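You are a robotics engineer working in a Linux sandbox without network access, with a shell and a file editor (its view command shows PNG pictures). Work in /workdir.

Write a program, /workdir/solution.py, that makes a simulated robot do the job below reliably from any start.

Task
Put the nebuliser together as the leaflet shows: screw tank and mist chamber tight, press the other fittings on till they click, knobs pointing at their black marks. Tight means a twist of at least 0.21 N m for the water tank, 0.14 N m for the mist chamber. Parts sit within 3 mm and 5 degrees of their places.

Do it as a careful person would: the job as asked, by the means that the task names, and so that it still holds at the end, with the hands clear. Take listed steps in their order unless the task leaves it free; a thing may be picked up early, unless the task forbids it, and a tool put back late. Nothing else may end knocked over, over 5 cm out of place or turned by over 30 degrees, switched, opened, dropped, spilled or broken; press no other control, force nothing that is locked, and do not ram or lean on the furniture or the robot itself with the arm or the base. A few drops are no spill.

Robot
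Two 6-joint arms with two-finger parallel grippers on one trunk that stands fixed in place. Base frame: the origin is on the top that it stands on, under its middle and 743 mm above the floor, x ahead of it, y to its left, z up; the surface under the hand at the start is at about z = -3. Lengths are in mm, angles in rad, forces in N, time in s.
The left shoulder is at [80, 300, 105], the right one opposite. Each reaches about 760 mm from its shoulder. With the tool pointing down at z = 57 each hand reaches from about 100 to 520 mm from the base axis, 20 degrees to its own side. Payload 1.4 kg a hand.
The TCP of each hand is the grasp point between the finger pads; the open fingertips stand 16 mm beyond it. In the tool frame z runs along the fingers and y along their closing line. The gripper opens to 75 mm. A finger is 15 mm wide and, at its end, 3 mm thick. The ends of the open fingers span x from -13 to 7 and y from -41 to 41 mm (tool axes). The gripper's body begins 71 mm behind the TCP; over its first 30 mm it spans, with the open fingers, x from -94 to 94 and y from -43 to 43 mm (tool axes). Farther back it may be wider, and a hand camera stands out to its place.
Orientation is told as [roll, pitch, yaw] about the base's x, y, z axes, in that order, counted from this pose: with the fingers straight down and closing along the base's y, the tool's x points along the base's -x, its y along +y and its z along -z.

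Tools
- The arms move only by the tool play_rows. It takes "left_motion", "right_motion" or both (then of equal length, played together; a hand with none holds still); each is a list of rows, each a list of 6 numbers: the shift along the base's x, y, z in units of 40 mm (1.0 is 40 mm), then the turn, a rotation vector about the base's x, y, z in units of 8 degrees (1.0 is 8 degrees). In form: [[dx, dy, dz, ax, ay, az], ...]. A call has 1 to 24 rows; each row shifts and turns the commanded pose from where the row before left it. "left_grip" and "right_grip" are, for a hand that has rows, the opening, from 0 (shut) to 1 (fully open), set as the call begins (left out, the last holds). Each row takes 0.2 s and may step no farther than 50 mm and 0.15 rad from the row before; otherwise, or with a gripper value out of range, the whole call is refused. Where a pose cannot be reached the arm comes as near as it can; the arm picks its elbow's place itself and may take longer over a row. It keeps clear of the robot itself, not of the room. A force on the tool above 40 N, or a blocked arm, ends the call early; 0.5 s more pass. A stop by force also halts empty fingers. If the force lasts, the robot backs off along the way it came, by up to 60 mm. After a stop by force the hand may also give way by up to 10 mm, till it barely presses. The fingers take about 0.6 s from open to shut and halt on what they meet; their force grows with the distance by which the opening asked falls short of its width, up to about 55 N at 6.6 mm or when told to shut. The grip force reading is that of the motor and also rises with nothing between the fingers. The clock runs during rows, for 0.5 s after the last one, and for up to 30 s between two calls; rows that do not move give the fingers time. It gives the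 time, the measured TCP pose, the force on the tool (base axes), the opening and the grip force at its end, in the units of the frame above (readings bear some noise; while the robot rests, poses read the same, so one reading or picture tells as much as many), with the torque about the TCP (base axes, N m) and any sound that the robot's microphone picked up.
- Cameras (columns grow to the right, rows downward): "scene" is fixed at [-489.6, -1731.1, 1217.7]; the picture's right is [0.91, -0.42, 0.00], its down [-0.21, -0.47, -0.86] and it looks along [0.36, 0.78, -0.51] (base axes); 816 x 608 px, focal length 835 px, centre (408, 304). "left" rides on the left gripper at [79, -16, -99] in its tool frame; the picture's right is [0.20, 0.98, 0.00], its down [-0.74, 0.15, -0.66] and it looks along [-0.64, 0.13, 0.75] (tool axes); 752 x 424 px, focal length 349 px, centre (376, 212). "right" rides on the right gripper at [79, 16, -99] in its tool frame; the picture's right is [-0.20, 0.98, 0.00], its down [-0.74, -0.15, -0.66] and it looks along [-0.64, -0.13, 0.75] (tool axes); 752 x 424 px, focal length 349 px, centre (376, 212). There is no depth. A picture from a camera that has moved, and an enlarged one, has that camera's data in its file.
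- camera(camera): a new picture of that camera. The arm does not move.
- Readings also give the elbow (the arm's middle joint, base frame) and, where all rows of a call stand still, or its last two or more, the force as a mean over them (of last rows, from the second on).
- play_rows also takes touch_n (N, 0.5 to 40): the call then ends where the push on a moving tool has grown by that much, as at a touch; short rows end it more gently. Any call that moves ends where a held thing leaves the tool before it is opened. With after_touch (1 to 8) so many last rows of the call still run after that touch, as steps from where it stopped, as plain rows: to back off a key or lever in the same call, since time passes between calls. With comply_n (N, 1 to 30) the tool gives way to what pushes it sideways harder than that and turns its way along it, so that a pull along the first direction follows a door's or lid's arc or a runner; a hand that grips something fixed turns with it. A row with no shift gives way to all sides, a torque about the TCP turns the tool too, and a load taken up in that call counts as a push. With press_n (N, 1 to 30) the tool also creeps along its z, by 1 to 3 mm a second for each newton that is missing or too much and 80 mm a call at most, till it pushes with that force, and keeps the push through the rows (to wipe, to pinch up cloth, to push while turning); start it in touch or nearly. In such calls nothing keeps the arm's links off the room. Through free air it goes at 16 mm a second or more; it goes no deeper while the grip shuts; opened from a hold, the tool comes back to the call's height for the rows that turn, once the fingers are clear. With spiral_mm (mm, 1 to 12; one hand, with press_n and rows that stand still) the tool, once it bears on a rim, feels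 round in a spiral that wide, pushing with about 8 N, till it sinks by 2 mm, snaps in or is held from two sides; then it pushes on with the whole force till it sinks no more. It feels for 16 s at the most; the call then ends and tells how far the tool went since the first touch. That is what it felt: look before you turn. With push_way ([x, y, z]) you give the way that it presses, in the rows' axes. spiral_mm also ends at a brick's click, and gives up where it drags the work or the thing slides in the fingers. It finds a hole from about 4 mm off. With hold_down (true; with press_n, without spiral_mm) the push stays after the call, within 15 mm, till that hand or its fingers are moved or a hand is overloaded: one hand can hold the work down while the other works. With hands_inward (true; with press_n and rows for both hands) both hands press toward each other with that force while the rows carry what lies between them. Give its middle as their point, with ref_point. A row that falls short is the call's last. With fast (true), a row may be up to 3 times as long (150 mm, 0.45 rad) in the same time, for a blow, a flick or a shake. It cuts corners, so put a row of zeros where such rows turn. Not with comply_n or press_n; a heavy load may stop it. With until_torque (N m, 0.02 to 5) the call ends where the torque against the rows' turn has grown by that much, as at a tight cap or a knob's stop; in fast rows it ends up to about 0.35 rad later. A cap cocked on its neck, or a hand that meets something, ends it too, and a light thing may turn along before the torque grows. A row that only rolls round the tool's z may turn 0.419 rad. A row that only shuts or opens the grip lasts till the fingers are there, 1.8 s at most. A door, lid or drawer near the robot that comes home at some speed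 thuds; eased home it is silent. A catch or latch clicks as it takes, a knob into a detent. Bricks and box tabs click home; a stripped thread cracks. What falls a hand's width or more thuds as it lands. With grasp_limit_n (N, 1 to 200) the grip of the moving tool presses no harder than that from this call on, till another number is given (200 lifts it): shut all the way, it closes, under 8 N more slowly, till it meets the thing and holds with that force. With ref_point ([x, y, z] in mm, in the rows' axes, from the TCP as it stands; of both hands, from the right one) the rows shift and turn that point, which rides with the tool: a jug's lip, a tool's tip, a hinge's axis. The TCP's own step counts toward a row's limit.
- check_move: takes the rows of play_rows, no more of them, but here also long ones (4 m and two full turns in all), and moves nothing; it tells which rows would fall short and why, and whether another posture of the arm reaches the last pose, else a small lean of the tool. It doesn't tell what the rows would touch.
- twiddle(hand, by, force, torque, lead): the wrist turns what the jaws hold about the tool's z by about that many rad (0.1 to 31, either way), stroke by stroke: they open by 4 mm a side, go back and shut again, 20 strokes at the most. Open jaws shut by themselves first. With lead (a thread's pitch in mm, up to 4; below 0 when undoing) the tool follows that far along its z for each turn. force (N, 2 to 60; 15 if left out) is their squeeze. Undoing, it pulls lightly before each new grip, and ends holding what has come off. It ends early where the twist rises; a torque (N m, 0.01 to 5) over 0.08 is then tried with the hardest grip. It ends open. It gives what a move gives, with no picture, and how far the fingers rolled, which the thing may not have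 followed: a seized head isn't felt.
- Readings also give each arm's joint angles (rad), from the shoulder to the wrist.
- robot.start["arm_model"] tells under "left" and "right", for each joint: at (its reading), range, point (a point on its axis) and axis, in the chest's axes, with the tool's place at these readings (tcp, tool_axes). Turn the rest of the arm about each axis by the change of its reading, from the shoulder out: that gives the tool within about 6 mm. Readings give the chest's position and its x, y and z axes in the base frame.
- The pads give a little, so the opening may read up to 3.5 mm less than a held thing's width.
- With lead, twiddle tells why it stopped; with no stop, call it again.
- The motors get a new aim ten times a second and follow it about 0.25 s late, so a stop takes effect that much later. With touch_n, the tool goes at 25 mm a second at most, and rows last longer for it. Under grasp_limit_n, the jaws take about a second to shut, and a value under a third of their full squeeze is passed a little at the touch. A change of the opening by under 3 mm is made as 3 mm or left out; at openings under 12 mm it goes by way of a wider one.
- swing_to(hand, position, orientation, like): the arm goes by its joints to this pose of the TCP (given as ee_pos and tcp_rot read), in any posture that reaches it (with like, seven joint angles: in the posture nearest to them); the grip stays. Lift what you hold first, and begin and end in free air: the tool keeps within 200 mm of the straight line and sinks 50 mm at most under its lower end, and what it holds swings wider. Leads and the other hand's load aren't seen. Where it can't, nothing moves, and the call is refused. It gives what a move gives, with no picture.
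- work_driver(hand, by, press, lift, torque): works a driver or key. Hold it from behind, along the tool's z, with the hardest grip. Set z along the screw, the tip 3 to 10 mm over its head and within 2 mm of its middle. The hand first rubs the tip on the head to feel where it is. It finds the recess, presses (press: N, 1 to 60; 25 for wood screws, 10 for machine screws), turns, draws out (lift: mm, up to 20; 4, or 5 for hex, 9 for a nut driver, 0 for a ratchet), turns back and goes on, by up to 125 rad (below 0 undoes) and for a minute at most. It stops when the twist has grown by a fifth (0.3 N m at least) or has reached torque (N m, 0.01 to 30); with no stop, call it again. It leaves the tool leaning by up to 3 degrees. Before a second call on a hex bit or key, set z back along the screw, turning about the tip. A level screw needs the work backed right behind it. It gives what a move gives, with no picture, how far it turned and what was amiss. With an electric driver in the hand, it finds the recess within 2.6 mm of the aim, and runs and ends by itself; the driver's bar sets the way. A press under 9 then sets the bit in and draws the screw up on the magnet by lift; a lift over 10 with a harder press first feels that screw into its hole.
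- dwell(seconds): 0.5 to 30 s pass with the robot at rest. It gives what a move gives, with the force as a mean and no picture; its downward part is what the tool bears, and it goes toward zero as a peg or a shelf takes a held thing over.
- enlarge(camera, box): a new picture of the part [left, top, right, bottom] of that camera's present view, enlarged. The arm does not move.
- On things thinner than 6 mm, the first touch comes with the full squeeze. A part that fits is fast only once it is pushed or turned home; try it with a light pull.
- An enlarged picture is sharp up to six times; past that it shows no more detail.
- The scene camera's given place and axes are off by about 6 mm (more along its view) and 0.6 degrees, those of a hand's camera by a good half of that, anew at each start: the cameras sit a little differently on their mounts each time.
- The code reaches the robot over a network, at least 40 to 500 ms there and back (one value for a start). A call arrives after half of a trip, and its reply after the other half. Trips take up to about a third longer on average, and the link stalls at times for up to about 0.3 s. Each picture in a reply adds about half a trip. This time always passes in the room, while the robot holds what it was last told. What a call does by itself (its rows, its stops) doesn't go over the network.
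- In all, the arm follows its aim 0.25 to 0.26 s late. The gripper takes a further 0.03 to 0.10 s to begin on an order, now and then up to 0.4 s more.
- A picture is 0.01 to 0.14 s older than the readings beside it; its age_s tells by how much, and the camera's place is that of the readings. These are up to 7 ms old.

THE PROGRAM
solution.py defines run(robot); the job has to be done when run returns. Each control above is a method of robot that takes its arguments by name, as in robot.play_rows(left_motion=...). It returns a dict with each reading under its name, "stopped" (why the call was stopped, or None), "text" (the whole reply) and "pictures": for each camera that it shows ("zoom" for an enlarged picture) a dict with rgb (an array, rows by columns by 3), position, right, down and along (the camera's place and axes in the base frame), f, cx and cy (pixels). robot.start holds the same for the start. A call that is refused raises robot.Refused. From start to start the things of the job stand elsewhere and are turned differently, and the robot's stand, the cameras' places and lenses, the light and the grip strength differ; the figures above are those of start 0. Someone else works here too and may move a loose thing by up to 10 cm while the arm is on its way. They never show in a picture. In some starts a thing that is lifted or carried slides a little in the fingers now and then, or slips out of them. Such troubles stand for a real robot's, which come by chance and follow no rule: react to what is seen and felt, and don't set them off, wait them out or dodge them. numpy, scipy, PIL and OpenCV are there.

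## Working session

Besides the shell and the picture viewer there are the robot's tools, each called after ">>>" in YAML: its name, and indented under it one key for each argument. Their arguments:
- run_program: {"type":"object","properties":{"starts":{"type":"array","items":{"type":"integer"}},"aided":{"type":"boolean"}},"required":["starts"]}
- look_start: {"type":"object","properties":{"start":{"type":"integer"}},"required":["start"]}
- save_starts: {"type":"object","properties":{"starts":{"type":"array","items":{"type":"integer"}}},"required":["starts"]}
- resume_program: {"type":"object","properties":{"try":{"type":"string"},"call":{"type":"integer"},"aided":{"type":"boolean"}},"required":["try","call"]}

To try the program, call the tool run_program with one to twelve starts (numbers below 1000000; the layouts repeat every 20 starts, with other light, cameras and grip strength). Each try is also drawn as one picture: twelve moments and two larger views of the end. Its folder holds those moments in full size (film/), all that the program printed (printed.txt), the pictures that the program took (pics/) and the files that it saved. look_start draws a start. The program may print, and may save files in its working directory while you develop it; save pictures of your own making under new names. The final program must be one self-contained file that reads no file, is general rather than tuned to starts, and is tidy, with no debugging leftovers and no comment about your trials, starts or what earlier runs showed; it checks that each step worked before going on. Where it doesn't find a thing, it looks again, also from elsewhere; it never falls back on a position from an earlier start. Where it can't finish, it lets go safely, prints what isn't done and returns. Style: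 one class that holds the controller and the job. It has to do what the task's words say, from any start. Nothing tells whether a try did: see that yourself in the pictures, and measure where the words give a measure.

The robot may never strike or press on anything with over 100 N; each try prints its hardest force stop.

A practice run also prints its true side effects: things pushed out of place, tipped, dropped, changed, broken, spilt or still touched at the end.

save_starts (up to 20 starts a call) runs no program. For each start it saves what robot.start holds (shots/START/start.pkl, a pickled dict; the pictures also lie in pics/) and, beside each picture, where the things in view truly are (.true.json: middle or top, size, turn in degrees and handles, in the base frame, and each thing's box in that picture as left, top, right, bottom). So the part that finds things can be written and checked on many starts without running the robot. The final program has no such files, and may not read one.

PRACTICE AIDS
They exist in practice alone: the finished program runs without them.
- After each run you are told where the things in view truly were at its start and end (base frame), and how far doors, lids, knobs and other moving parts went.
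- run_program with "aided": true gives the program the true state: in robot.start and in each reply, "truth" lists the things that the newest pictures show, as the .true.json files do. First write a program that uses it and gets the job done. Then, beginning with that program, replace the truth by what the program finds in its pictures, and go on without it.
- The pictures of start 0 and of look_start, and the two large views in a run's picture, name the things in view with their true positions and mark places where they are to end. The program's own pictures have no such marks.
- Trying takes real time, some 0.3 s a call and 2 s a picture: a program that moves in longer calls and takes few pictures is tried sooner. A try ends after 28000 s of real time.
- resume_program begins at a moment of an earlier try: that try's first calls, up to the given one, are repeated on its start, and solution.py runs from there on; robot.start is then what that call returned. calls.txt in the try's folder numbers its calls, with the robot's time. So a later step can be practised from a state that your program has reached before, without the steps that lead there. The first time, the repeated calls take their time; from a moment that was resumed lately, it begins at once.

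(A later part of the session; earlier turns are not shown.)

```bash
cd /workdir; cat src/d_arm.py src/e_parts.py src/f_belief.py
```

```text
# ---------------------------------------------------------------- arms

HANDS = ("left", "right")
SIDES = {"left": 1, "right": -1}
JOINTS = [0, 1, 3, 4, 5, 6]
FULL_OPENING, NEARLY_SHUT = 75.0, 14.0
JOINT_NOISE = 0.001
STIFFNESS = np.array([80, 80, 80, 10, 10, 10]) * 1000.0  # N mm for each rad that a command lies ahead
STICKING = np.array([0.004, 0.012, 0.011, 0.012, 0.009, 0.007])  # about how far a joint trails its command
WRIST_FRICTION = 0.25  # N m by which a twist may read too high
BACKLASH = np.array([0.002, 0, 0, 0, 0.0015, 0.0006])  # how far a link trails its motor
PLAY = np.array([0.001, 0.001, 0.001, 0.004, 0.002, 0.002])  # what stays unknown of that


def arm_from(start, hand):
    """An arm's kinematics and its camera's mount, as the robot tells them."""
    model = start["arm_model"][hand]
    chest = pose(start["chest position"], Rotation.from_matrix(np.array(start["chest axes"]).T).as_matrix())
    arm = SimpleNamespace(at=np.array(model["at"])[JOINTS], limits=np.array(model["range"])[JOINTS],
                          points=apply(chest, np.array(model["point"])[JOINTS]),
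                          axes=unit_length(np.array(model["axis"])[JOINTS] @ chest[:3, :3].T))
    arm.tool = chest @ pose(model["tcp"], Rotation.from_matrix(np.array(model["tool_axes"]).T).as_matrix())
    arm.limits[2, 0] = 0.5  # the elbow is never stretched out
    arm.twists = np.zeros((6, 4, 4))
    for twist, axis, point in zip(arm.twists, arm.axes, arm.points):
        twist[:3] = np.c_[np.cross(np.eye(3), axis), np.cross(point, axis)]
    arm.squares = arm.twists @ arm.twists
    arm.wrist = arm.points[5] + arm.axes[5] * ((arm.points[4] - arm.points[5]) @ arm.axes[5])
    arm.mount = inverse(arm.tool) @ develop(start["pictures"][hand]).told
    return arm


def hinge(arm, joint, angle):
    angle = np.asarray(angle)[..., None, None]
    return np.eye(4) + np.sin(angle) * arm.twists[joint] + (1 - np.cos(angle)) * arm.squares[joint]


def links(arm, joints):
    """How each link has moved from the model's posture, for one posture or many."""
    steps = hinge(arm, slice(None), joints - arm.at)
    for joint in range(1, 6):
        steps[..., joint, :, :] = steps[..., joint - 1, :, :] @ steps[..., joint, :, :]
    return steps


def forward(arm, joints):
    return links(arm, joints)[..., 5, :, :] @ arm.tool


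def joint_lines(arm, joints):
    """A point on each joint's axis, the axes, and the tool's pose."""
    moved = links(arm, joints)
    axes = (moved[..., :3, :3] @ arm.axes[:, :, None])[..., 0]
    points = (moved[..., :3, :3] @ arm.points[:, :, None])[..., 0] + moved[..., :3, 3]
    return points, axes, moved[..., 5, :, :] @ arm.tool


def strain(arm, joints, force):
    """How far the joints' commands must lie ahead for the tool to push with that force."""
    points, axes, tools = joint_lines(arm, joints)
    return (np.cross(axes, tools[..., None, :3, 3] - points) * force[..., None, :]).sum(-1) / STIFFNESS


def refined(arm, joints, tool, turn_noise):
    """Joint readings made to agree with a finer reading of the tool's pose."""
    points, axes, near = joint_lines(arm, joints)
    weights = np.repeat([JOINT_NOISE / 0.08, JOINT_NOISE / turn_noise], 3)
    slopes = np.c_[np.cross(axes, near[:3, 3] - points), axes] * weights
    miss = np.concatenate(steps_between(np.array([near, tool])), axis=None) * weights
    return joints + np.linalg.solve(slopes @ slopes.T + np.eye(6), slopes @ miss)


def angle_about(axis, start, end):
    return np.arctan2(np.cross(start, end) @ axis, (start * end).sum(-1) - (start @ axis) * (end @ axis))


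def backward(arm, tools):
    """The joint angles for tool poses, NaN where the arm is too short."""
    axes, points = arm.axes, arm.points
    rest = tools @ inverse(arm.tool)
    waist = angle_about(axes[0], arm.wrist - points[0], rest[..., :3, :] @ np.r_[arm.wrist, 1] - points[0])
    rest = hinge(arm, 0, -waist) @ rest
    across = np.cross(axes[1], rest[..., :3, :3] @ axes[5]) * np.sign(np.cross(axes[1], axes[5]) @ axes[4])
    pitch = angle_about(axes[1], axes[4], across)
    level = hinge(arm, 1, -pitch) @ rest
    swing = angle_about(axes[4], axes[5], level[..., :3, :3] @ axes[5])
    roll = angle_about(axes[5], axes[4], (hinge(arm, 4, -swing) @ level)[..., :3, :3] @ axes[4])
    reach = (rest @ hinge(arm, 5, -roll) @ hinge(arm, 4, -swing))[..., :3, :] @ np.r_[points[3], 1] - points[1]
    upper, fore = points[2] - points[1], points[3] - points[2]
    cosine = ((reach ** 2).sum(-1) - upper @ upper - fore @ fore) / (2 * norm(upper) * norm(fore))
    elbow = np.arccos(np.where(abs(cosine) <= 0.99, cosine, np.nan)) - angle_about(axes[1], upper, fore)
    shoulder = angle_about(axes[1], upper + hinge(arm, 1, elbow)[..., :3, :3] @ fore, reach)
    return arm.at + np.stack([waist, shoulder, elbow, pitch - shoulder - elbow, swing, roll], -1)


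def leeway(arm, joints):
    """How much a posture has to spare; below zero where it isn't to be taken.

    The joints must be within their ends, the hand off its own upper arm and its camera on the robot's side."""
    points, _, tools = joint_lines(arm, joints)
    shoulder = points[..., 1:2, :] - 14 * UP
    upper = points[..., 2:3, :] - shoulder
    hand = placed(tools, np.array([arm.mount[:3, 3], (0, 51, -51), (0, -51, -51), (-26, 0, 0)])) - shoulder
    share = np.clip((hand * upper).sum(-1) / (upper * upper).sum(-1), 0, 1)[..., None]
    apart = (norm(hand - share * upper, axis=-1) - [75, 65, 65, 105]).min(-1) / 200
    ends = np.minimum(joints - arm.limits[:, 0], arm.limits[:, 1] - joints).min(-1)
    return np.nan_to_num(np.min([ends, apart, 0.3 - tools[..., 0, 0]], axis=0), nan=-1.0)


def hand_balls(arm, opening):
    """Balls (x, y, z, radius in the tool's frame) that cover the fingers, the gripper and its camera."""
    balls = []
    for z in (16, 9, 2, -6, -15, -25, -36, -47, -58):
        back = np.interp(z, (-54, -46, -38, 16), (-95, -68, -53, -4))
        thick = np.interp(z, (-55, -10, 16), (26, 7.5, 3)) / 2
        for x in np.linspace(7 - thick / 2, back + thick / 2, 3 + int((7 - back) / 16)):
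            balls += [(x, side * (opening / 2 + thick), z, thick) for side in (1, -1)]
    balls += [(x, y, -78, 16) for x in (-5, -31, -57, -83) for y in (-33, -11, 11, 33)]
    balls += [(-44, 0, z, 32) for z in (-110, -140, -170)]
    camera = apply(arm.mount, [0, 0, -11])
    balls += [(*camera, 21)] + [(*(camera + share * ([-16, 0, -120] - camera)), 10) for share in (0.3, 0.5, 0.7)]
    return np.array(balls)


def bulk_distance(points, bulk):
    """Distance to the nearest of upright prisms (x, y, core x, core y, radius, bottom, top)."""
    bulk, points = np.asarray(bulk, float), points[..., None, :]
    over = abs(points[..., :2] - bulk[:, :2]) - bulk[:, 2:4]
    side = norm(np.maximum(over, 0), axis=-1) + np.minimum(over.max(-1), 0) - bulk[:, 4]
    end = np.maximum(bulk[:, 5] - points[..., 2], points[..., 2] - bulk[:, 6])
    return (np.hypot(np.maximum(side, 0), np.maximum(end, 0)) + np.minimum(np.maximum(side, end), 0)).min(-1)


def blend(start, end, count):
    """Poses on the straight way from one to another, without the first."""
    turn = turn_of(end[:3, :3] @ start[:3, :3].T)
    return np.array([pose(start[:3, 3] + share * (end[:3, 3] - start[:3, 3]), rot(share * turn) @ start[:3, :3])
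                     for share in np.arange(1, count + 1) / count])


def raised(frame, height):
    return pose(height * UP) @ frame


def placed(frames, points):
    """The points at each of many poses."""
    return points @ np.swapaxes(frames[..., :3, :3], -1, -2) + frames[..., None, :3, 3]


def separation(one, other):
    """How far two poses are apart, a turn counted at a lever of 40 mm."""
    return np.hypot(norm(one[:3, 3] - other[:3, 3]), 40 * norm(turn_of(one[:3, :3] @ other[:3, :3].T)))


def tool_axes(yaw, tilt):
    """Fingers that close level and lean by `tilt` from straight down toward `yaw`."""
    return rot_z(yaw) @ rot([0, -tilt, 0]) @ FINGERS_DOWN


def steps_between(tools):
    """The shifts and the rotation vectors that lead from each pose to the next."""
    return np.diff(tools[:, :3, 3], axis=0), turn_of(tools[1:, :3, :3] @ tools[:-1, :3, :3].transpose(0, 2, 1))


def between(postures, marks):
    """The postures at fractional indices."""
    return np.array([np.interp(marks, np.arange(len(postures)), column) for column in np.transpose(postures)]).T


def in_short_steps(arm, postures):
    """The postures, with more put in where a step is too long for a row."""
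    shifts, turns = steps_between(forward(arm, postures))
    counts = 1 + np.maximum(norm(shifts, axis=1) / 44, norm(turns, axis=1) / 0.135).astype(int)
    step, rank = spread(counts)
    return between(postures, np.r_[0, step + (rank + 1) / counts[step]])


def paced(arm, stops, pace):
    """Postures along the stops, the tool going about `pace` mm from each to the next and less at the ends."""
    path = between(stops, np.linspace(0, len(stops) - 1, 8 * len(stops) - 7))
    shifts, turns = steps_between(forward(arm, path))
    rows = np.r_[0, np.cumsum(np.maximum(norm(shifts, axis=1), 300 * norm(turns, axis=1)) / pace + 1e-9)]
    count = int(np.ceil(rows[-1] + min(rows[-1], 2)))
    speed = np.minimum(np.minimum(np.arange(count), np.arange(count)[::-1]) + 1, 3)
    return between(path, np.interp(np.r_[0, np.cumsum(speed)] * rows[-1] / speed.sum(), rows, np.arange(len(path))))


def other_hand(hand):
    return HANDS[hand == "left"]


# ---------------------------------------------------------------- the job's parts

FIRM = 50  # N of grip


def part(seat, way, mouth, width, hold, bulk, fit="click", keyed=False, twist=0.0, squeeze=FIRM):
    """seat: its place on the unit; way and mouth: how far above that it may first meet something, and where its
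    close fit begins; width and hold: the breadth and height at which the fingers take it; bulk: the room it takes;
    twist: the N m that count as tight. Lengths are for a unit 230 mm long; the true size is measured."""
    return SimpleNamespace(seat=np.array(seat, float), way=way, mouth=mouth, width=width, hold=hold, bulk=bulk, fit=fit,
                           keyed=keyed, twist=twist, squeeze=squeeze, height=max(prism[6] for prism in bulk),
                           radius=max(np.hypot(*prism[:2]) + np.hypot(*prism[2:4]) + prism[4] for prism in bulk))


def post(radius, bottom, top, x=0, y=0):
    return x, y, 0, 0, radius, bottom, top


PARTS = {  # in the leaflet's order
    "water tank": part((-64, 0, 50), 12, 12, 56, 17, [post(28, 0, 42)], "screw", twist=0.21),
    "dose cup": part((-64, 0, 66), 26, 7, 44.5, 32, [post(25.7, 0, 28), post(22.3, 0, 38)], "rest", squeeze=12),
    "mist baffle": part((-64, 0, 69), 35, 7, 12, 39, [post(15, 0, 33), post(6, 0, 54)], "rest"),
    "mist chamber": part((-64, 0, 82), 41, 11.5, 59.5, 7, [post(29.8, 0, 37), post(20, 0, 45), post(11, 0, 64)],
                         "screw", twist=0.14),
    "air filter": part((12, 30, 50), 14, 8, 28, 17, [post(14, 0, 28)], "rest", squeeze=6),
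    "battery pack": part((76, 30, 50), 18, 17, 26, 26, [(0, 0, 22, 10, 3, 0, 50)], keyed=True),
    "filter cover": part((12, 30, 50), 28, 12, 44, 10, [post(22, 0, 32)]),
    "timer knob": part((12, -34, 50.3), 11, 10, 28, 4.5, [post(14, 0, 18)], keyed=True),
    "mist knob": part((76, -34, 50.3), 11, 10, 28, 4.5, [post(14, 0, 18)], keyed=True),
    "pleated tube": part((-64, 0, 132), 14, 13, 29.4, 17, [post(14.7, 0, 31), post(11, 0, 45)]),
    "mouthpiece": part((-64, 0, 164), 13, 12, 29.4, 6, [post(14.7, 0, 32.5), (0, -20, 11, 14, 2, 15, 32)],
                       keyed=True),
}
UNIT_BULK = [(0, 0, 93, 46, 22, 0, 50), post(33, 0, 62, -64), post(18, 0, 64, 12, 30), (76, 30, 28, 16, 1, 0, 68),
             post(4, 0, 62, 12, -34), post(4, 0, 62, 76, -34)]
TRUNK = [post(45, 0, 600)]
TRAY_FLOOR, TRAY_RIM = 3.9, 17
TIP = 18.9  # from the TCP down to the tips of leaning fingers
YAWS, TILTS = np.radians(np.arange(0, 360, 7.5)), np.radians(np.r_[-20, -15, -10, 5:51:5])
TURNS_TO_TRY = {"unit": YAWS, "mouthpiece": YAWS[::2], "battery pack": YAWS[24::2]}  # the rest look round
GRASP_AXES = np.array([[pose(axes=tool_axes(yaw, tilt)) for tilt in TILTS] for yaw in YAWS])
ON_SPOUT = pose([0, 0, 10.8], rot([0.83, 0, 0]))  # how the mouthpiece lies when it has tipped over
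LOOSE_HEIGHT = 72  # nothing that lies about is taller
PARKING_HEIGHT = 270
LOOKOUTS = [(300, 50, 0), (300, 300, 0), (300, 250, -1.2), (300, 420, 0.9), (220, 180, -0.6), (420, 200, 0.5),
            (260, 450, 0.8), (200, 0, 0), (190, 330, -1.4)]  # where the left hand looks (x, y) and how it is turned
STANCES = [(260, 0, 0.35, NEARLY_SHUT), (230, 0.7, 0.2, FULL_OPENING),
           (230, -0.7, 0.5, 35)]  # for looks at the unit: distance, turn, tilt and opening of the hand
GAZE = np.array([0, -0.2, 0.98])  # the direction in which a hand's camera sees past the fingers

# Doubts about a pose: shifts along x, y and z, then turns about them (for the unit: x, y and its turn).
STANDING = [5, 5, 0.7, 0.004, 0.004, 0.1]
GRASPED = [1.5, 1.5, 1, 0.04, 0.04, 0.015]
GRASPED_FLAT = [1.5, 1.5, 1, 0.04, 0.04, 0.04]
SLID = [3, 3, 4, 0.1, 0.1, 0.1]
FITTED = [0.4, 0.4, 1.5, 0.01, 0.01, 0.05]
UNIT_TOUCHED, UNIT_PUSHED, UNIT_FOUND = [0.7, 0.7, 0.008], [6, 6, 0.06], [20, 20, 0.1]


class Setback(Exception):
    """A step didn't work."""


class Assembler:
    """Keeps a Kalman estimate of the arms' errors and the things' places, and does the job with it."""

    def __init__(self, robot):
        self.robot = robot
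        self.reading = robot.start
        self.arms = {hand: arm_from(robot.start, hand) for hand in HANDS}
        self.motors = {hand: self.read_motors(hand) for hand in HANDS}
        self.command, self.in_charge = {}, None
        self.band = {hand: np.array([-STICKING, STICKING]) for hand in HANDS}  # the leads at which the joints move
        self.slack = {hand: np.zeros(6) for hand in HANDS}
        self.spots = []  # places where a part has stood, so that another can be put down there
        self.heard = self.hindrance = ""
        self.shunned = []  # the hands' poses at each setback with the present part
        self.random = np.random.default_rng(0)
        self.start_afresh()

    def start_afresh(self):
        """Drops all that was learnt from pictures."""
        self.anchors = {}  # thing: (what carries it, its pose on that)
        self.missing = {"unit", *PARTS}
        doubts = {"size": [0.05], "table": [6], "unit": UNIT_FOUND}
        for hand in HANDS:
            doubts.update({(hand, "zero"): [0.025, 0.025, 0.025, 0.03, 0.03, 0.045],
                           (hand, "sag"): [1e-5, 0.004, 0.004, 0.015, 0.015, 1e-5],
                           (hand, "play"): PLAY,
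                           (hand, "gap"): [0.5],
                           (hand, "base"): [6, 6, 3, 0.012, 0.012, 0.002],
                           (hand, "mount"): [3, 3, 6, 0.005, 0.005, 0.005]})
        doubts.update({name: [1] * 6 for name in PARTS})
        ends = np.cumsum([len(doubt) for doubt in doubts.values()])
        self.slots = {key: np.arange(end - len(doubts[key]), end) for key, end in zip(doubts, ends)}
        self.state = np.zeros(ends[-1])
        self.covariance = np.diag(np.concatenate(list(doubts.values())) ** 2)

    def call(self, control, **arguments):
        try:
            reply = getattr(self.robot, control)(**arguments)
        except self.robot.Refused as refusal:
            raise Setback(f"{control} was refused ({refusal})")
        self.heard += "".join(line for line in reply["text"].splitlines() if line.startswith("heard"))
        return reply

    # ------------------------------------------------------------ what is believed

    @property
    def size(self):
        return 1 + self.state[0]

    @property
    def table(self):
        return self.state[1]

    def read_motors(self, hand):
        axes = Rotation.from_euler("xyz", self.reading[hand + "_tcp_rot"]).as_matrix() @ FINGERS_DOWN
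        joints = np.array(self.reading[hand + "_joint angles"])[JOINTS]
        return refined(self.arms[hand], joints, pose(self.reading[hand + "_ee_pos"], axes), JOINT_NOISE)

    def joints(self, hand):
        return self.motors[hand] + self.slack[hand]

    def opening(self, hand):
        return self.reading[hand + "_gripper_width"]

    def footing(self, hand, state):
        """How the arm's base stands against where it is told to."""
        base = self.arms[hand].points[0]
        return pose(base) @ nudge(state[self.slots[hand, "base"]]) @ pose(-base)

    def joint_errors(self, hand, joints, state):
        points, axes, tool = joint_lines(self.arms[hand], joints)
        lever = (tool[..., :3, :] @ [-44, 0, -120, 1])[..., None, :] - points
        weight = (axes[..., 1] * lever[..., 0] - axes[..., 0] * lever[..., 1]) / 100
        zero, sag, play = (state[self.slots[hand, key]] for key in ("zero", "sag", "play"))
        return zero + sag * weight + play

    def tool(self, hand, joints=None, state=None):
        """Where the tool truly is at these joint readings."""
        joints = self.joints(hand) if joints is None else joints
        state = self.state if state is None else state
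        return self.footing(hand, state) @ forward(self.arms[hand], joints + self.joint_errors(hand, joints, state))

    def posture(self, hand, tools):
        """The joint readings at which the tool truly has these poses."""
        true = backward(self.arms[hand], inverse(self.footing(hand, self.state)) @ tools)
        return true - self.joint_errors(hand, true - self.joint_errors(hand, true, self.state), self.state)

    def frame(self, name, state=None):
        """The pose of the table, a hand, the unit or a part."""
        state = self.state if state is None else state
        if name == "table":
            return pose(state[1] * UP)
        if name in HANDS:
            return self.tool(name, state=state)
        carrier, anchor = self.anchors[name]
        error = state[self.slots[name]]
        return self.frame(carrier, state) @ anchor @ nudge([*error[:2], 0, 0, 0, error[2]] if name == "unit" else error)

    def seat(self, name):
        return self.frame("unit") @ pose(self.size * PARTS[name].seat)

    def carried_by(self, carrier):
        return [name for name in PARTS if name in self.anchors and self.anchors[name][0] == carrier]

    def turn_shows(self, name):
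        """Whether a part's turn can be seen: not if it is round, nor if its spout is held away from the camera."""
        carrier, anchor = self.anchors[name]
        return PARTS[name].keyed and not (name == "mouthpiece" and carrier in HANDS and anchor[0, 1] > 0)

    def forget(self, key, doubt):
        slot = self.slots[key]
        self.state[slot] = self.covariance[slot] = self.covariance[:, slot] = 0
        self.doubt(key, doubt)

    def doubt(self, key, doubt):
        slot, errors = self.slots[key], np.diag(doubt)
        if key in PARTS and not self.turn_shows(key):
            errors[5, 5] = 1e-4
        if key in self.carried_by("table"):  # also a tipped part can only slide and turn on the table
            errors = errors @ np.kron(np.eye(2), self.anchors[key][1][:3, :3])
        self.covariance[np.ix_(slot, slot)] += errors.T @ errors

    def believe(self, name, carrier, frame, doubt):
        """From now on the thing is taken to ride with the carrier, about at this pose."""
        self.anchors[name] = (carrier, inverse(self.frame(carrier)) @ frame)
        self.forget(name, doubt)

    # ------------------------------------------------------------ seeing

    def viewpoint(self, camera, state=None):
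        state = self.state if state is None else state
        return self.tool(camera, state=state) @ self.arms[camera].mount @ nudge(state[self.slots[camera, "mount"]])

    def picture(self, camera, points=None):
        """A new view, enlarged round the given points of the room."""
        if points is None:
            shot = self.call("camera", camera=camera)["pictures"][camera]
        else:
            whole = self.robot.start["pictures"][camera]
            extent = np.array(whole["rgb"].shape[1::-1])
            seen = apply(inverse(self.viewpoint(camera)), points)
            pixels = np.clip(extent / 2 + whole["f"] * seen[:, :2] / np.maximum(seen[:, 2:], 20), 0, extent)
            half = max((np.ptp(pixels, axis=0) / extent).max(), 1 / 6) * extent / 2
            middle = np.clip((pixels.min(0) + pixels.max(0)) / 2, half, extent - half)
            box = [int(round(value)) for value in (*(middle - half), *(middle + half))]
            shot = self.call("enlarge", camera=camera, box=box)["pictures"]["zoom"]
        view = develop(shot)
        view.camera = camera
        arm = self.arms[camera]
        self.motors[camera] = refined(arm, self.motors[camera], view.told @ inverse(arm.mount), JOINT_NOISE / 5)
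        return view

    def squash(self, name):
        """How the fingers have flattened a soft part."""
        hand, anchor = self.anchors[name]
        if hand not in HANDS or PARTS[name].squeeze == FIRM:
            return pose()
        loss = max(1 - (self.opening(hand) + 0.9) / (PARTS[name].width * self.size), 0)
        return pose(axes=np.eye(3) - min(loss, 0.5) * np.outer(anchor[1, :3], anchor[1, :3]))

    def in_view(self, camera, names, state):
        """The things' poses in the camera's frame, with their size."""
        eye = inverse(self.viewpoint(camera, state))
        frames = []
        for name in names:
            if isinstance(name, tuple):
                hand, piece = name
                side = {"finger+": 0.5, "finger-": -0.5, "palm": 0}[piece]
                gap = self.opening(hand) + state[self.slots[hand, "gap"][0]]
                frames.append(eye @ self.tool(hand, state=state) @ pose([0, side * gap, 0]))
            else:
                frames.append(eye @ self.frame(name, state) @ self.squash(name) * ([1 + state[0]] * 3 + [1]))
        return np.array(frames)

    def scenery(self, camera):
        """Everything known that may show, or hide something, in that camera's view."""
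        return [name for name in self.anchors if name not in self.missing] + pieces_of(camera)

    def match(self, view, names):
        """Fits the things' edges to the view. Gives how well they fit (0 to 1) and the estimate that follows."""
        camera = view.camera
        keys = ["size", "table", "unit"] + [name for name in names if name in PARTS]
        hands = {camera} | {self.anchors[name][0] for name in names if name in PARTS}
        keys += [key for key in self.slots if isinstance(key, tuple) and key[0] in hands]
        active = np.concatenate([self.slots[key] for key in keys])
        root = np.linalg.cholesky(self.covariance[np.ix_(active, active)] + 1e-12 * np.eye(len(active)))
        gain = np.linalg.solve(root, self.covariance[active]).T
        start = self.in_view(camera, names, self.state)
        slopes = np.array([self.in_view(camera, names, self.state + 1e-4 * column) - start for column in gain.T]) / 1e-4
        modes, strength = np.linalg.svd((slopes * [50, 50, 50, 1]).reshape(len(active), -1), full_matrices=False)[:2]
        modes = modes[:, strength > 0.005]
        gain, slopes = gain @ modes, np.tensordot(modes.T, slopes, 1)
        everything = names + [name for name in self.scenery(camera) if name not in names]
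        meshes = shapes_of(everything)

        def edges_at(guess, level, gap):
            frames = self.in_view(camera, everything, self.state + gain @ guess)
            return visible_edges(level, meshes, frames, range(len(names)), gap)

        fit = fit_edges(view, edges_at, slopes)
        learnt = gain @ (np.eye(len(fit.guess)) - np.linalg.inv(fit.certainty)) @ gain.T
        return SimpleNamespace(quality=fit.quality * (norm(fit.guess) < 7), state=self.state + gain @ fit.guess,
                               covariance=self.covariance - learnt)

    def fit(self, view, names, shift=None, enough=GOOD_FIT):
        """Learns from the view where the things are. False if they aren't about where they were believed.

        `shift` tells how far the first of them may have gone unnoticed."""
        match = self.match(view, names)
        if shift is not None:
            known = self.covariance.copy()
            self.doubt(names[0], shift)
            shifted, self.covariance = self.match(view, names), known
            if shifted.quality > match.quality + 0.03:
                match = shifted
        if match.quality < enough - 0.07 * (names[0] == "pleated tube"):  # a holder may hide its foot
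            return False
        self.state, self.covariance = match.state, match.covariance
        return True

    def close_up(self, hand, name, margin):
        """A view of a part, enlarged to that many mm round it."""
        radius, top = PARTS[name].radius * self.size + margin, PARTS[name].height * self.size
        points = [(radius * np.cos(angle), radius * np.sin(angle), z)
                  for angle in np.arange(8) * np.pi / 4 for z in (-margin, top + margin / 2)]
        return self.picture(hand, apply(self.frame(name), points))

    def group(self, name):
        return [name] + self.carried_by(name)
```

```bash
cd /workdir; cat src/g_motion.py src/h_find.py
```

```text
    # ------------------------------------------------------------ moving

    def take_over(self, hand):
        """Commands the pose that the arm has, so that later rows count from a known one.

        That is needed after a stop, which changes the commanded poses of both arms."""
        self.in_charge, self.command[hand] = hand, self.read_motors(hand)
        tool = forward(self.arms[hand], self.command[hand])
        angles = Rotation.from_matrix(tool[:3, :3] @ FINGERS_DOWN).as_euler("xyz")
        with suppress(Setback):
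            self.reading = self.call("swing_to", hand=hand, position=tool[:3, 3].tolist(), orientation=angles.tolist(),
                                     like=self.reading[hand + "_joint angles"])
        self.motors[hand] = self.read_motors(hand)

    def play(self, hand, commands, opening=None, **options):
        """Commands the postures, one a row. False if the robot stopped on the way."""
        arm = self.arms[hand]
        if np.isnan(commands).any():
            raise Setback("a place is out of reach")
        if hand != self.in_charge:
            self.take_over(hand)
        if opening is not None:
            options[hand + "_grip"] = float(np.clip(opening / FULL_OPENING, 0, 1))
        commands = in_short_steps(arm, np.vstack([self.command[hand], commands]))
        for first in range(0, len(commands) - 1, 24):
            some = commands[first:first + 25]
            shifts, turns = steps_between(forward(arm, some))
            options[hand + "_motion"] = np.c_[shifts / 40, np.degrees(turns) / 8].tolist()
            self.reading = self.call("play_rows", **options)
            self.command[hand], self.motors[hand] = some[-1], self.read_motors(hand)
            self.hindrance = self.reading["stopped"] or "out of reach" * ("out of reach" in self.reading["text"])
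            if self.hindrance:
                self.take_over(hand)
                return False
        return True

    def drive(self, hand, path, pace=30, opening=None, press=None, **options):
        """Leads the arm through the postures, commanding ahead of them by what its friction holds back.

        In touch with something, `press` is the force with which the tool bears down meanwhile."""
        arm, band = self.arms[hand], self.band[hand]
        if np.isnan(path).any():
            raise Setback("a place is out of reach")
        path = paced(arm, np.vstack([self.joints(hand), path]), pace)
        wake = path.copy()
        for row in range(1, len(path)):
            wake[row] = np.clip(wake[row - 1], path[row] - 0.006, path[row] + 0.006)
        heading = np.sign(path - wake) * np.clip(abs(path - wake) / 0.0012 - 0.5, 0, 1)
        commands = path + band.mean(0) + heading * (np.ptp(band, axis=0) / 2 + BACKLASH)
        commands += strain(arm, path, -(press or 0) * UP) - (1 - abs(heading)) * self.slack[hand]
        done = self.play(hand, np.vstack([commands[1:], commands[-1]]), opening, **options)
        after, far = self.motors[hand], np.ptp(path, axis=0) > 0.015
        self.slack[hand] = np.clip(np.where(far, wake[-1] - path[-1], path[0] - after), -BACKLASH, BACKLASH)
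        if done and press is None and pace < 20:
            telling = (path[-1] - wake[-1]) * [[-1], [1]] > STICKING / 3
            band += 0.6 * telling * np.clip(self.command[hand] - after - band, -STICKING / 2, STICKING / 2)
        self.shake(hand, np.ptp(path, axis=0).max())
        return done

    def move(self, hand, path, pace=30, **options):
        if not self.drive(hand, path, pace, **options):
            raise Setback(f"the {hand} arm was stopped ({self.hindrance})")

    def shake(self, hand, angle):
        """What was known of the joints' play fades as they move."""
        slot, kept = self.slots[hand, "play"], 0.9 * np.exp(-angle / 0.4)
        self.state[slot] *= kept
        self.covariance[slot] *= kept
        self.covariance[:, slot] *= kept
        self.doubt((hand, "play"), PLAY * np.sqrt(1 - kept ** 2))

    def slide(self, hand, tool, pace=12, **options):
        """Moves the tool straight to a pose."""
        self.move(hand, self.posture(hand, blend(self.tool(hand), tool, 8)), pace, **options)

    def settle(self, hand, tool, within=0.7):
        """Brings the tool close to a pose. A short run-up, always from the same side, gets past the friction."""
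        goal, above = self.posture(hand, np.array([tool, raised(tool, 4)]))
        run_up = np.where(above - goal < -0.001, -1, 1) * np.maximum(abs(above - goal), 0.8 * STICKING + BACKLASH)
        for _ in range(4):
            if separation(self.tool(hand), tool) < within:
                break
            self.move(hand, [goal + run_up], 3)
            self.move(hand, [goal], 1.2)

    def grip(self, hand, opening, squeeze=200):
        self.play(hand, np.tile(self.command[hand], (4 if opening else 8, 1)), opening, grasp_limit_n=squeeze)

    def distances(self, points, without=()):
        """How far points are from the robot's trunk and the things that stand on the table."""
        nearest = np.minimum(bulk_distance(points, TRUNK), 60)
        for name, (carrier, _) in self.anchors.items():
            if name not in without and name not in self.missing and carrier not in HANDS:
                local = apply(inverse(self.frame(name)), points) / self.size
                near = norm(local, axis=-1) < (200 if name == "unit" else 110)
                bulk = UNIT_BULK if name == "unit" else PARTS[name].bulk
                nearest[near] = np.minimum(nearest[near], self.size * bulk_distance(local[near], bulk))
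        return nearest

    def headroom(self, hand, tools, opening):
        """How far the hand and what it holds are, at each tool pose, from all that may stand about."""
        balls = hand_balls(self.arms[hand], opening)
        for name in self.carried_by(hand):
            points = apply(inverse(self.tool(hand)) @ self.frame(name), SHAPES[name].points[::7] * self.size)
            balls = np.vstack([balls, np.c_[points, np.ones(len(points))]])
        points, top = placed(tools, balls[:, :3]), LOOSE_HEIGHT
        if "unit" in self.missing:
            for name in self.carried_by("unit"):
                top = max(top, self.size * (PARTS[name].seat[2] + PARTS[name].height))
        return (np.minimum(self.distances(points), points[..., 2] - self.table - top) - balls[:, 3]).min(1)

    def travel(self, hand, tool, opening=None, mind_other=True):
        """Takes the hand to a pose by a way that leads over everything, the arm drawn in while it swings."""
        arm, other, start = self.arms[hand], other_hand(hand), self.tool(hand)
        way = np.linspace(start[:2, 3], tool[:2, 3], 8)
        if mind_other and norm(way - self.tool(other)[:2, 3], axis=1).min() < 330:
            self.park(other, (SIDES[other] * way[:, 1]).max() + 230)
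        best = (-np.inf, None)
        for lift in (0, 25, 50, 80, 120, 170):
            level = max(start[2, 3], tool[2, 3]) + lift - 25
            up, down = (self.posture(hand, blend(end, raised(end, max(level - end[2, 3], 0) * bool(lift)), 2))
                        for end in (start, tool))
            middle = self.tool(hand, (up[-1] + down[-1]) / 2)
            reach = (middle[:3, 3] - arm.points[0]) * [1, 1, 0]
            if abs(up[-1, 0] - down[-1, 0]) > 0.3:
                middle[:3, 3] += reach * (np.clip(norm(reach), 230, 340) / norm(reach) - 1)
            stops = np.vstack([self.joints(hand), up, self.posture(hand, middle), down[::-1], self.posture(hand, tool)])
            stops = np.clip(stops[~np.isnan(stops).any(1)], *(arm.limits.T + [[0.03], [-0.03]]))
            path = paced(arm, stops, 25)
            tools = self.tool(hand, path)
            room = self.headroom(hand, tools, max(self.opening(hand), opening or 0))
            gone, left = (norm(tools[:, :2, 3] - end[:2, 3], axis=1) for end in (start, tool))
            lack = (room - np.minimum(18, np.minimum(room[0] + gone / 2, room[-1] + left / 2) - 3)).min()
            lack = min(lack, 200 * leeway(arm, path[1:]).min())
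            if lack > best[0]:
                best = (lack, stops[1:])
            if lack >= 0:
                break
        self.move(hand, best[1], opening=opening)

    def park(self, hand, aside=0):
        """Lifts the hand above everything, that far to its side, but not much beyond the trays: a wall may be there."""
        base, side = self.arms[hand].points[0], SIDES[hand]
        aside = max(min(aside, max((side * spot[1] + 150 for spot in self.spots), default=np.inf)), side * base[1])
        place = self.tool(hand)[:3, 3]
        if side * place[1] < aside - 25 or norm(place[::2] - [base[0] + 200, self.table + PARKING_HEIGHT]) > 30:
            bearing = np.arctan2(side * aside - base[1], 200)
            tool = pose([base[0] + 200, side * aside, self.table + PARKING_HEIGHT], tool_axes(bearing, 0.8))
            self.travel(hand, tool, mind_other=False)

    def outlook(self, hand, target, distance, yaw=0.0, tilt=0.2):
        """A pose within reach from which the hand's camera sees the target clear of the fingers."""
        arm = self.arms[hand]
        bearing = np.arctan2(*(target - arm.points[0])[1::-1])
        ranges = distance * np.linspace(0.7, 1.7, 11), np.arange(-0.2, 1, 0.1), np.arange(-6, 7) / 4
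        choices = np.array(list(product(*ranges)))
        tools = np.array([pose(target, tool_axes(bearing + turn, lean)) @ pose(-apply(arm.mount, far * GAZE))
                          for far, lean, turn in choices])
        cost = norm((choices - [distance, tilt, yaw]) / [distance, 1, 3], axis=1)
        cost += 10 * (self.headroom(hand, tools, FULL_OPENING) < 20)
        cost += 100 * (leeway(arm, self.posture(hand, tools)) < 0.06)
        cost += 5 * (np.minimum(tools[:, 0, 3], (tools @ arm.mount)[:, 0, 3]) < arm.points[1, 0] + 30)
        return tools[cost.argmin()]

    # ------------------------------------------------------------ finding things

    def sightings(self, view, name, lie):
        """Poses at which the view may show the thing lying in that way on the table, the likeliest first."""
        eye, whole = inverse(self.viewpoint(view.camera)), name == "unit"
        half, step = (80, 8) if whole else (60, 4)
        middles = np.mgrid[90 + half:540:2 * half, -600:601:2 * half, 0:1].reshape(3, -1).T + self.floor(name) * UP
        seen = apply(eye, middles)
        shown = inside(view, project(view, seen), -view.f * half / np.maximum(seen[:, 2:], 1))
        shown &= (seen[:, 2] > 80) & (norm(seen, axis=1) < 540)
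        if not shown.any():
            return []
        level = shrunk(view, round(step / 2 * view.f / np.median(seen[shown, 2])))
        rate = scanner(level, self.hidden(level, view.camera))
        meshes = [SHAPES[thing] for thing in self.group(name)]
        mounted = np.array([lie] + [pose(PARTS[thing].seat) for thing in self.carried_by(name)])
        shifts = np.mgrid[-half:half + 1:step, -half:half + 1:step, 0:1].reshape(3, -1).T
        yaws = TURNS_TO_TRY.get(name, [0])
        growths = (0.9, 1, 1.1) if self.covariance[0, 0] > 0.02 ** 2 else [1]
        found, best = [], []
        for middle, yaw in product(middles[shown], yaws):
            frame = eye @ pose(middle, self.size * rot_z(yaw))
            edges = visible_edges(level, meshes, frame @ mounted, range(len(meshes)), 1.5, -1000)
            spokes = edges.point - frame[:3, 3]
            for growth in growths:
                edges.point = frame[:3, 3] + growth * spokes
                scores = rate(edges, shifts @ eye[:3, :3].T)
                found.append((scores.max(), pose(middle + shifts[scores.argmax()], rot_z(yaw)) @ lie))
        for score, frame in sorted(found, key=lambda sighting: -sighting[0]):
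            if score > 0.35 and len(best) < 5 and all(separation(frame, other) > 25 for other in best):
                if whole or self.distances(apply(frame, [10 * UP]), [name])[0] > 10:
                    best.append(frame)
        return best

    def floor(self, name):
        return self.table + TRAY_FLOOR * (name != "unit")

    def hidden(self, view, hand):
        """The pixels that the hand's own fingers cover."""
        own = pieces_of(hand)
        mask = np.zeros(view.rgb.shape[:2], np.uint8)
        for corners in stage(view, shapes_of(own), self.in_view(hand, own, self.state)).corners:
            cv2.fillConvexPoly(mask, np.int32(corners), 1)
        return mask

    def share_shown(self, view, name):
        """How much of a thing the view shows unhidden; nothing if what is there is far too light."""
        names = [name] + [other for other in self.scenery(view.camera) if other not in self.group(name)]
        meshes, frames = shapes_of(names), self.in_view(view.camera, names, self.state)
        corners = project(view, apply(frames[0], meshes[0].points))
        pixels = self.random.uniform(corners.min(0), corners.max(0), (400, 2))
        scene = stage(view, meshes, frames)
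        faces = first_hit(view, scene, pixels)[0]
        shown = (scene.owner[faces] == 0) & inside(view, pixels)
        lighter = looks(sample(view.rgb, pixels[None]))[0, :, 0] - LOOKS[scene.paint[faces], 0]
        if not shown.any() or np.median(lighter[shown]) > 0.85:
            return 0
        return shown.sum() / (first_hit(view, stage(view, meshes[:1], frames[:1]), pixels)[0] >= 0).sum()

    def pointer_turn(self, view, name):
        """How far a knob's white pointer lies round from where it is believed; None if it doesn't show."""
        frames = self.in_view(view.camera, [name], self.state)[0] @ np.array([pose(axes=rot_z(yaw)) for yaw in YAWS])
        seen = looks(sample(view.rgb, project(view, placed(frames, POINTER))))
        scores = (hue_match(seen, PAINT["white"]) - hue_match(seen, SHAPES[name].paint[0])).mean(1)
        return np.angle(np.exp(10 * scores) @ np.exp(1j * YAWS)) if np.ptp(scores) > 0.4 else None

    def examine(self, hand, name, enough=GOOD_FIT):
        """Takes a close look at a part that stands somewhere. True if it is there, and its turn is plain."""
        view = self.close_up(hand, name, 25)
        if "knob" in name:
            turn = self.pointer_turn(view, name) if self.fit(view, [name], STANDING, FAIR_FIT) else None
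            if turn is None:
                return False
            self.believe(name, self.anchors[name][0], self.frame(name) @ pose(axes=rot_z(turn)), STANDING)
        return self.fit(view, [name], STANDING, enough)

    def detect(self, view, name):
        """Looks for a missing thing all over the view. True if it is found."""
        known = self.state.copy(), self.covariance.copy(), dict(self.anchors)
        frames = self.sightings(view, name, pose())
        if name == "mouthpiece" and name in self.anchors:  # whatever moved it may have tipped it
            frames += self.sightings(view, name, ON_SPOUT)
        for frame in frames:
            self.believe(name, "table", frame, UNIT_FOUND if name == "unit" else STANDING)
            if name == "unit":
                found = self.fit(view, self.group(name), None, SURE_FIT) and self.share_shown(view, name) > 0.55
            else:
                found = (self.fit(view, [name], None, FAIR_FIT) and self.share_shown(view, name) > 0.75
                         and self.examine(view.camera, name, SURE_FIT))
            if found:
                self.missing.discard(name)
                return True
            self.state, self.covariance, self.anchors = (value.copy() for value in known)
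        return False

    def look_from(self, hand, target, distance, yaw=0.0, tilt=0.2, opening=NEARLY_SHUT):
        self.travel(hand, self.outlook(hand, target, distance, yaw, tilt), None if self.carried_by(hand) else opening)

    def search(self, names):
        """Looks over the table from one place after another till none of the things is missing."""
        for (x, y, yaw), (hand, side) in product(LOOKOUTS, SIDES.items()):
            if self.missing.intersection(names):
                self.look_from(hand, np.array([x, side * y, self.table]), 330, side * yaw, 0)
                view = self.picture(hand)
                for name in names:
                    if name in self.missing:
                        self.detect(view, name)
        if self.missing.intersection(names):
            raise Setback("not found: " + ", ".join(sorted(self.missing.intersection(names))))

    def locate(self, name):
        """Looks at where a thing was last, and searches for it if it is gone."""
        for _ in range(3):
            self.search([name])
            place = apply(self.frame(name), (50 if name == "unit" else 15) * UP)
            hand = HANDS[int(place[1] < 0)]
            for yaw in (0, -np.sign(place[1]) * 0.8):
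                self.look_from(hand, place, 280 if name == "unit" else 220, yaw, 0.1)
                if name == "unit" and self.fit(self.picture(hand), self.group(name), UNIT_PUSHED):
                    return
                if name != "unit" and self.examine(hand, name):
                    return
            self.missing.add(name)
            self.detect(self.picture(hand), name)
        raise Setback(f"the {name} can't be made out")

    def calibrate(self):
        """Learns the arms' errors from seeing the fingers and the unit from several sides.

        The last look is from where the first was. False if the unit hasn't stayed in its place."""
        looks_at = [(hand, *stance) for hand in HANDS for stance in STANCES]
        fitted = []
        for hand, *stance in looks_at + looks_at[:1]:
            self.look_from(hand, apply(self.frame("unit"), 50 * UP), *stance)
            view = self.picture(hand)
            self.fit(view, pieces_of(hand)[:2])
            fitted.append(self.fit(view, ["unit"], None, SURE_FIT))
        return fitted[0] and fitted[-1] and fitted.count(False) < 2

    def survey(self):
        """Finds everything."""
        for _ in range(4):
            self.start_afresh()
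            self.search(["unit"])
            if self.calibrate():
                break
        else:
            raise Setback("the unit can't be made out")
        self.search(list(PARTS))
        self.spots = [self.frame(name)[:3, 3] for name in PARTS if name != "pleated tube"]
```

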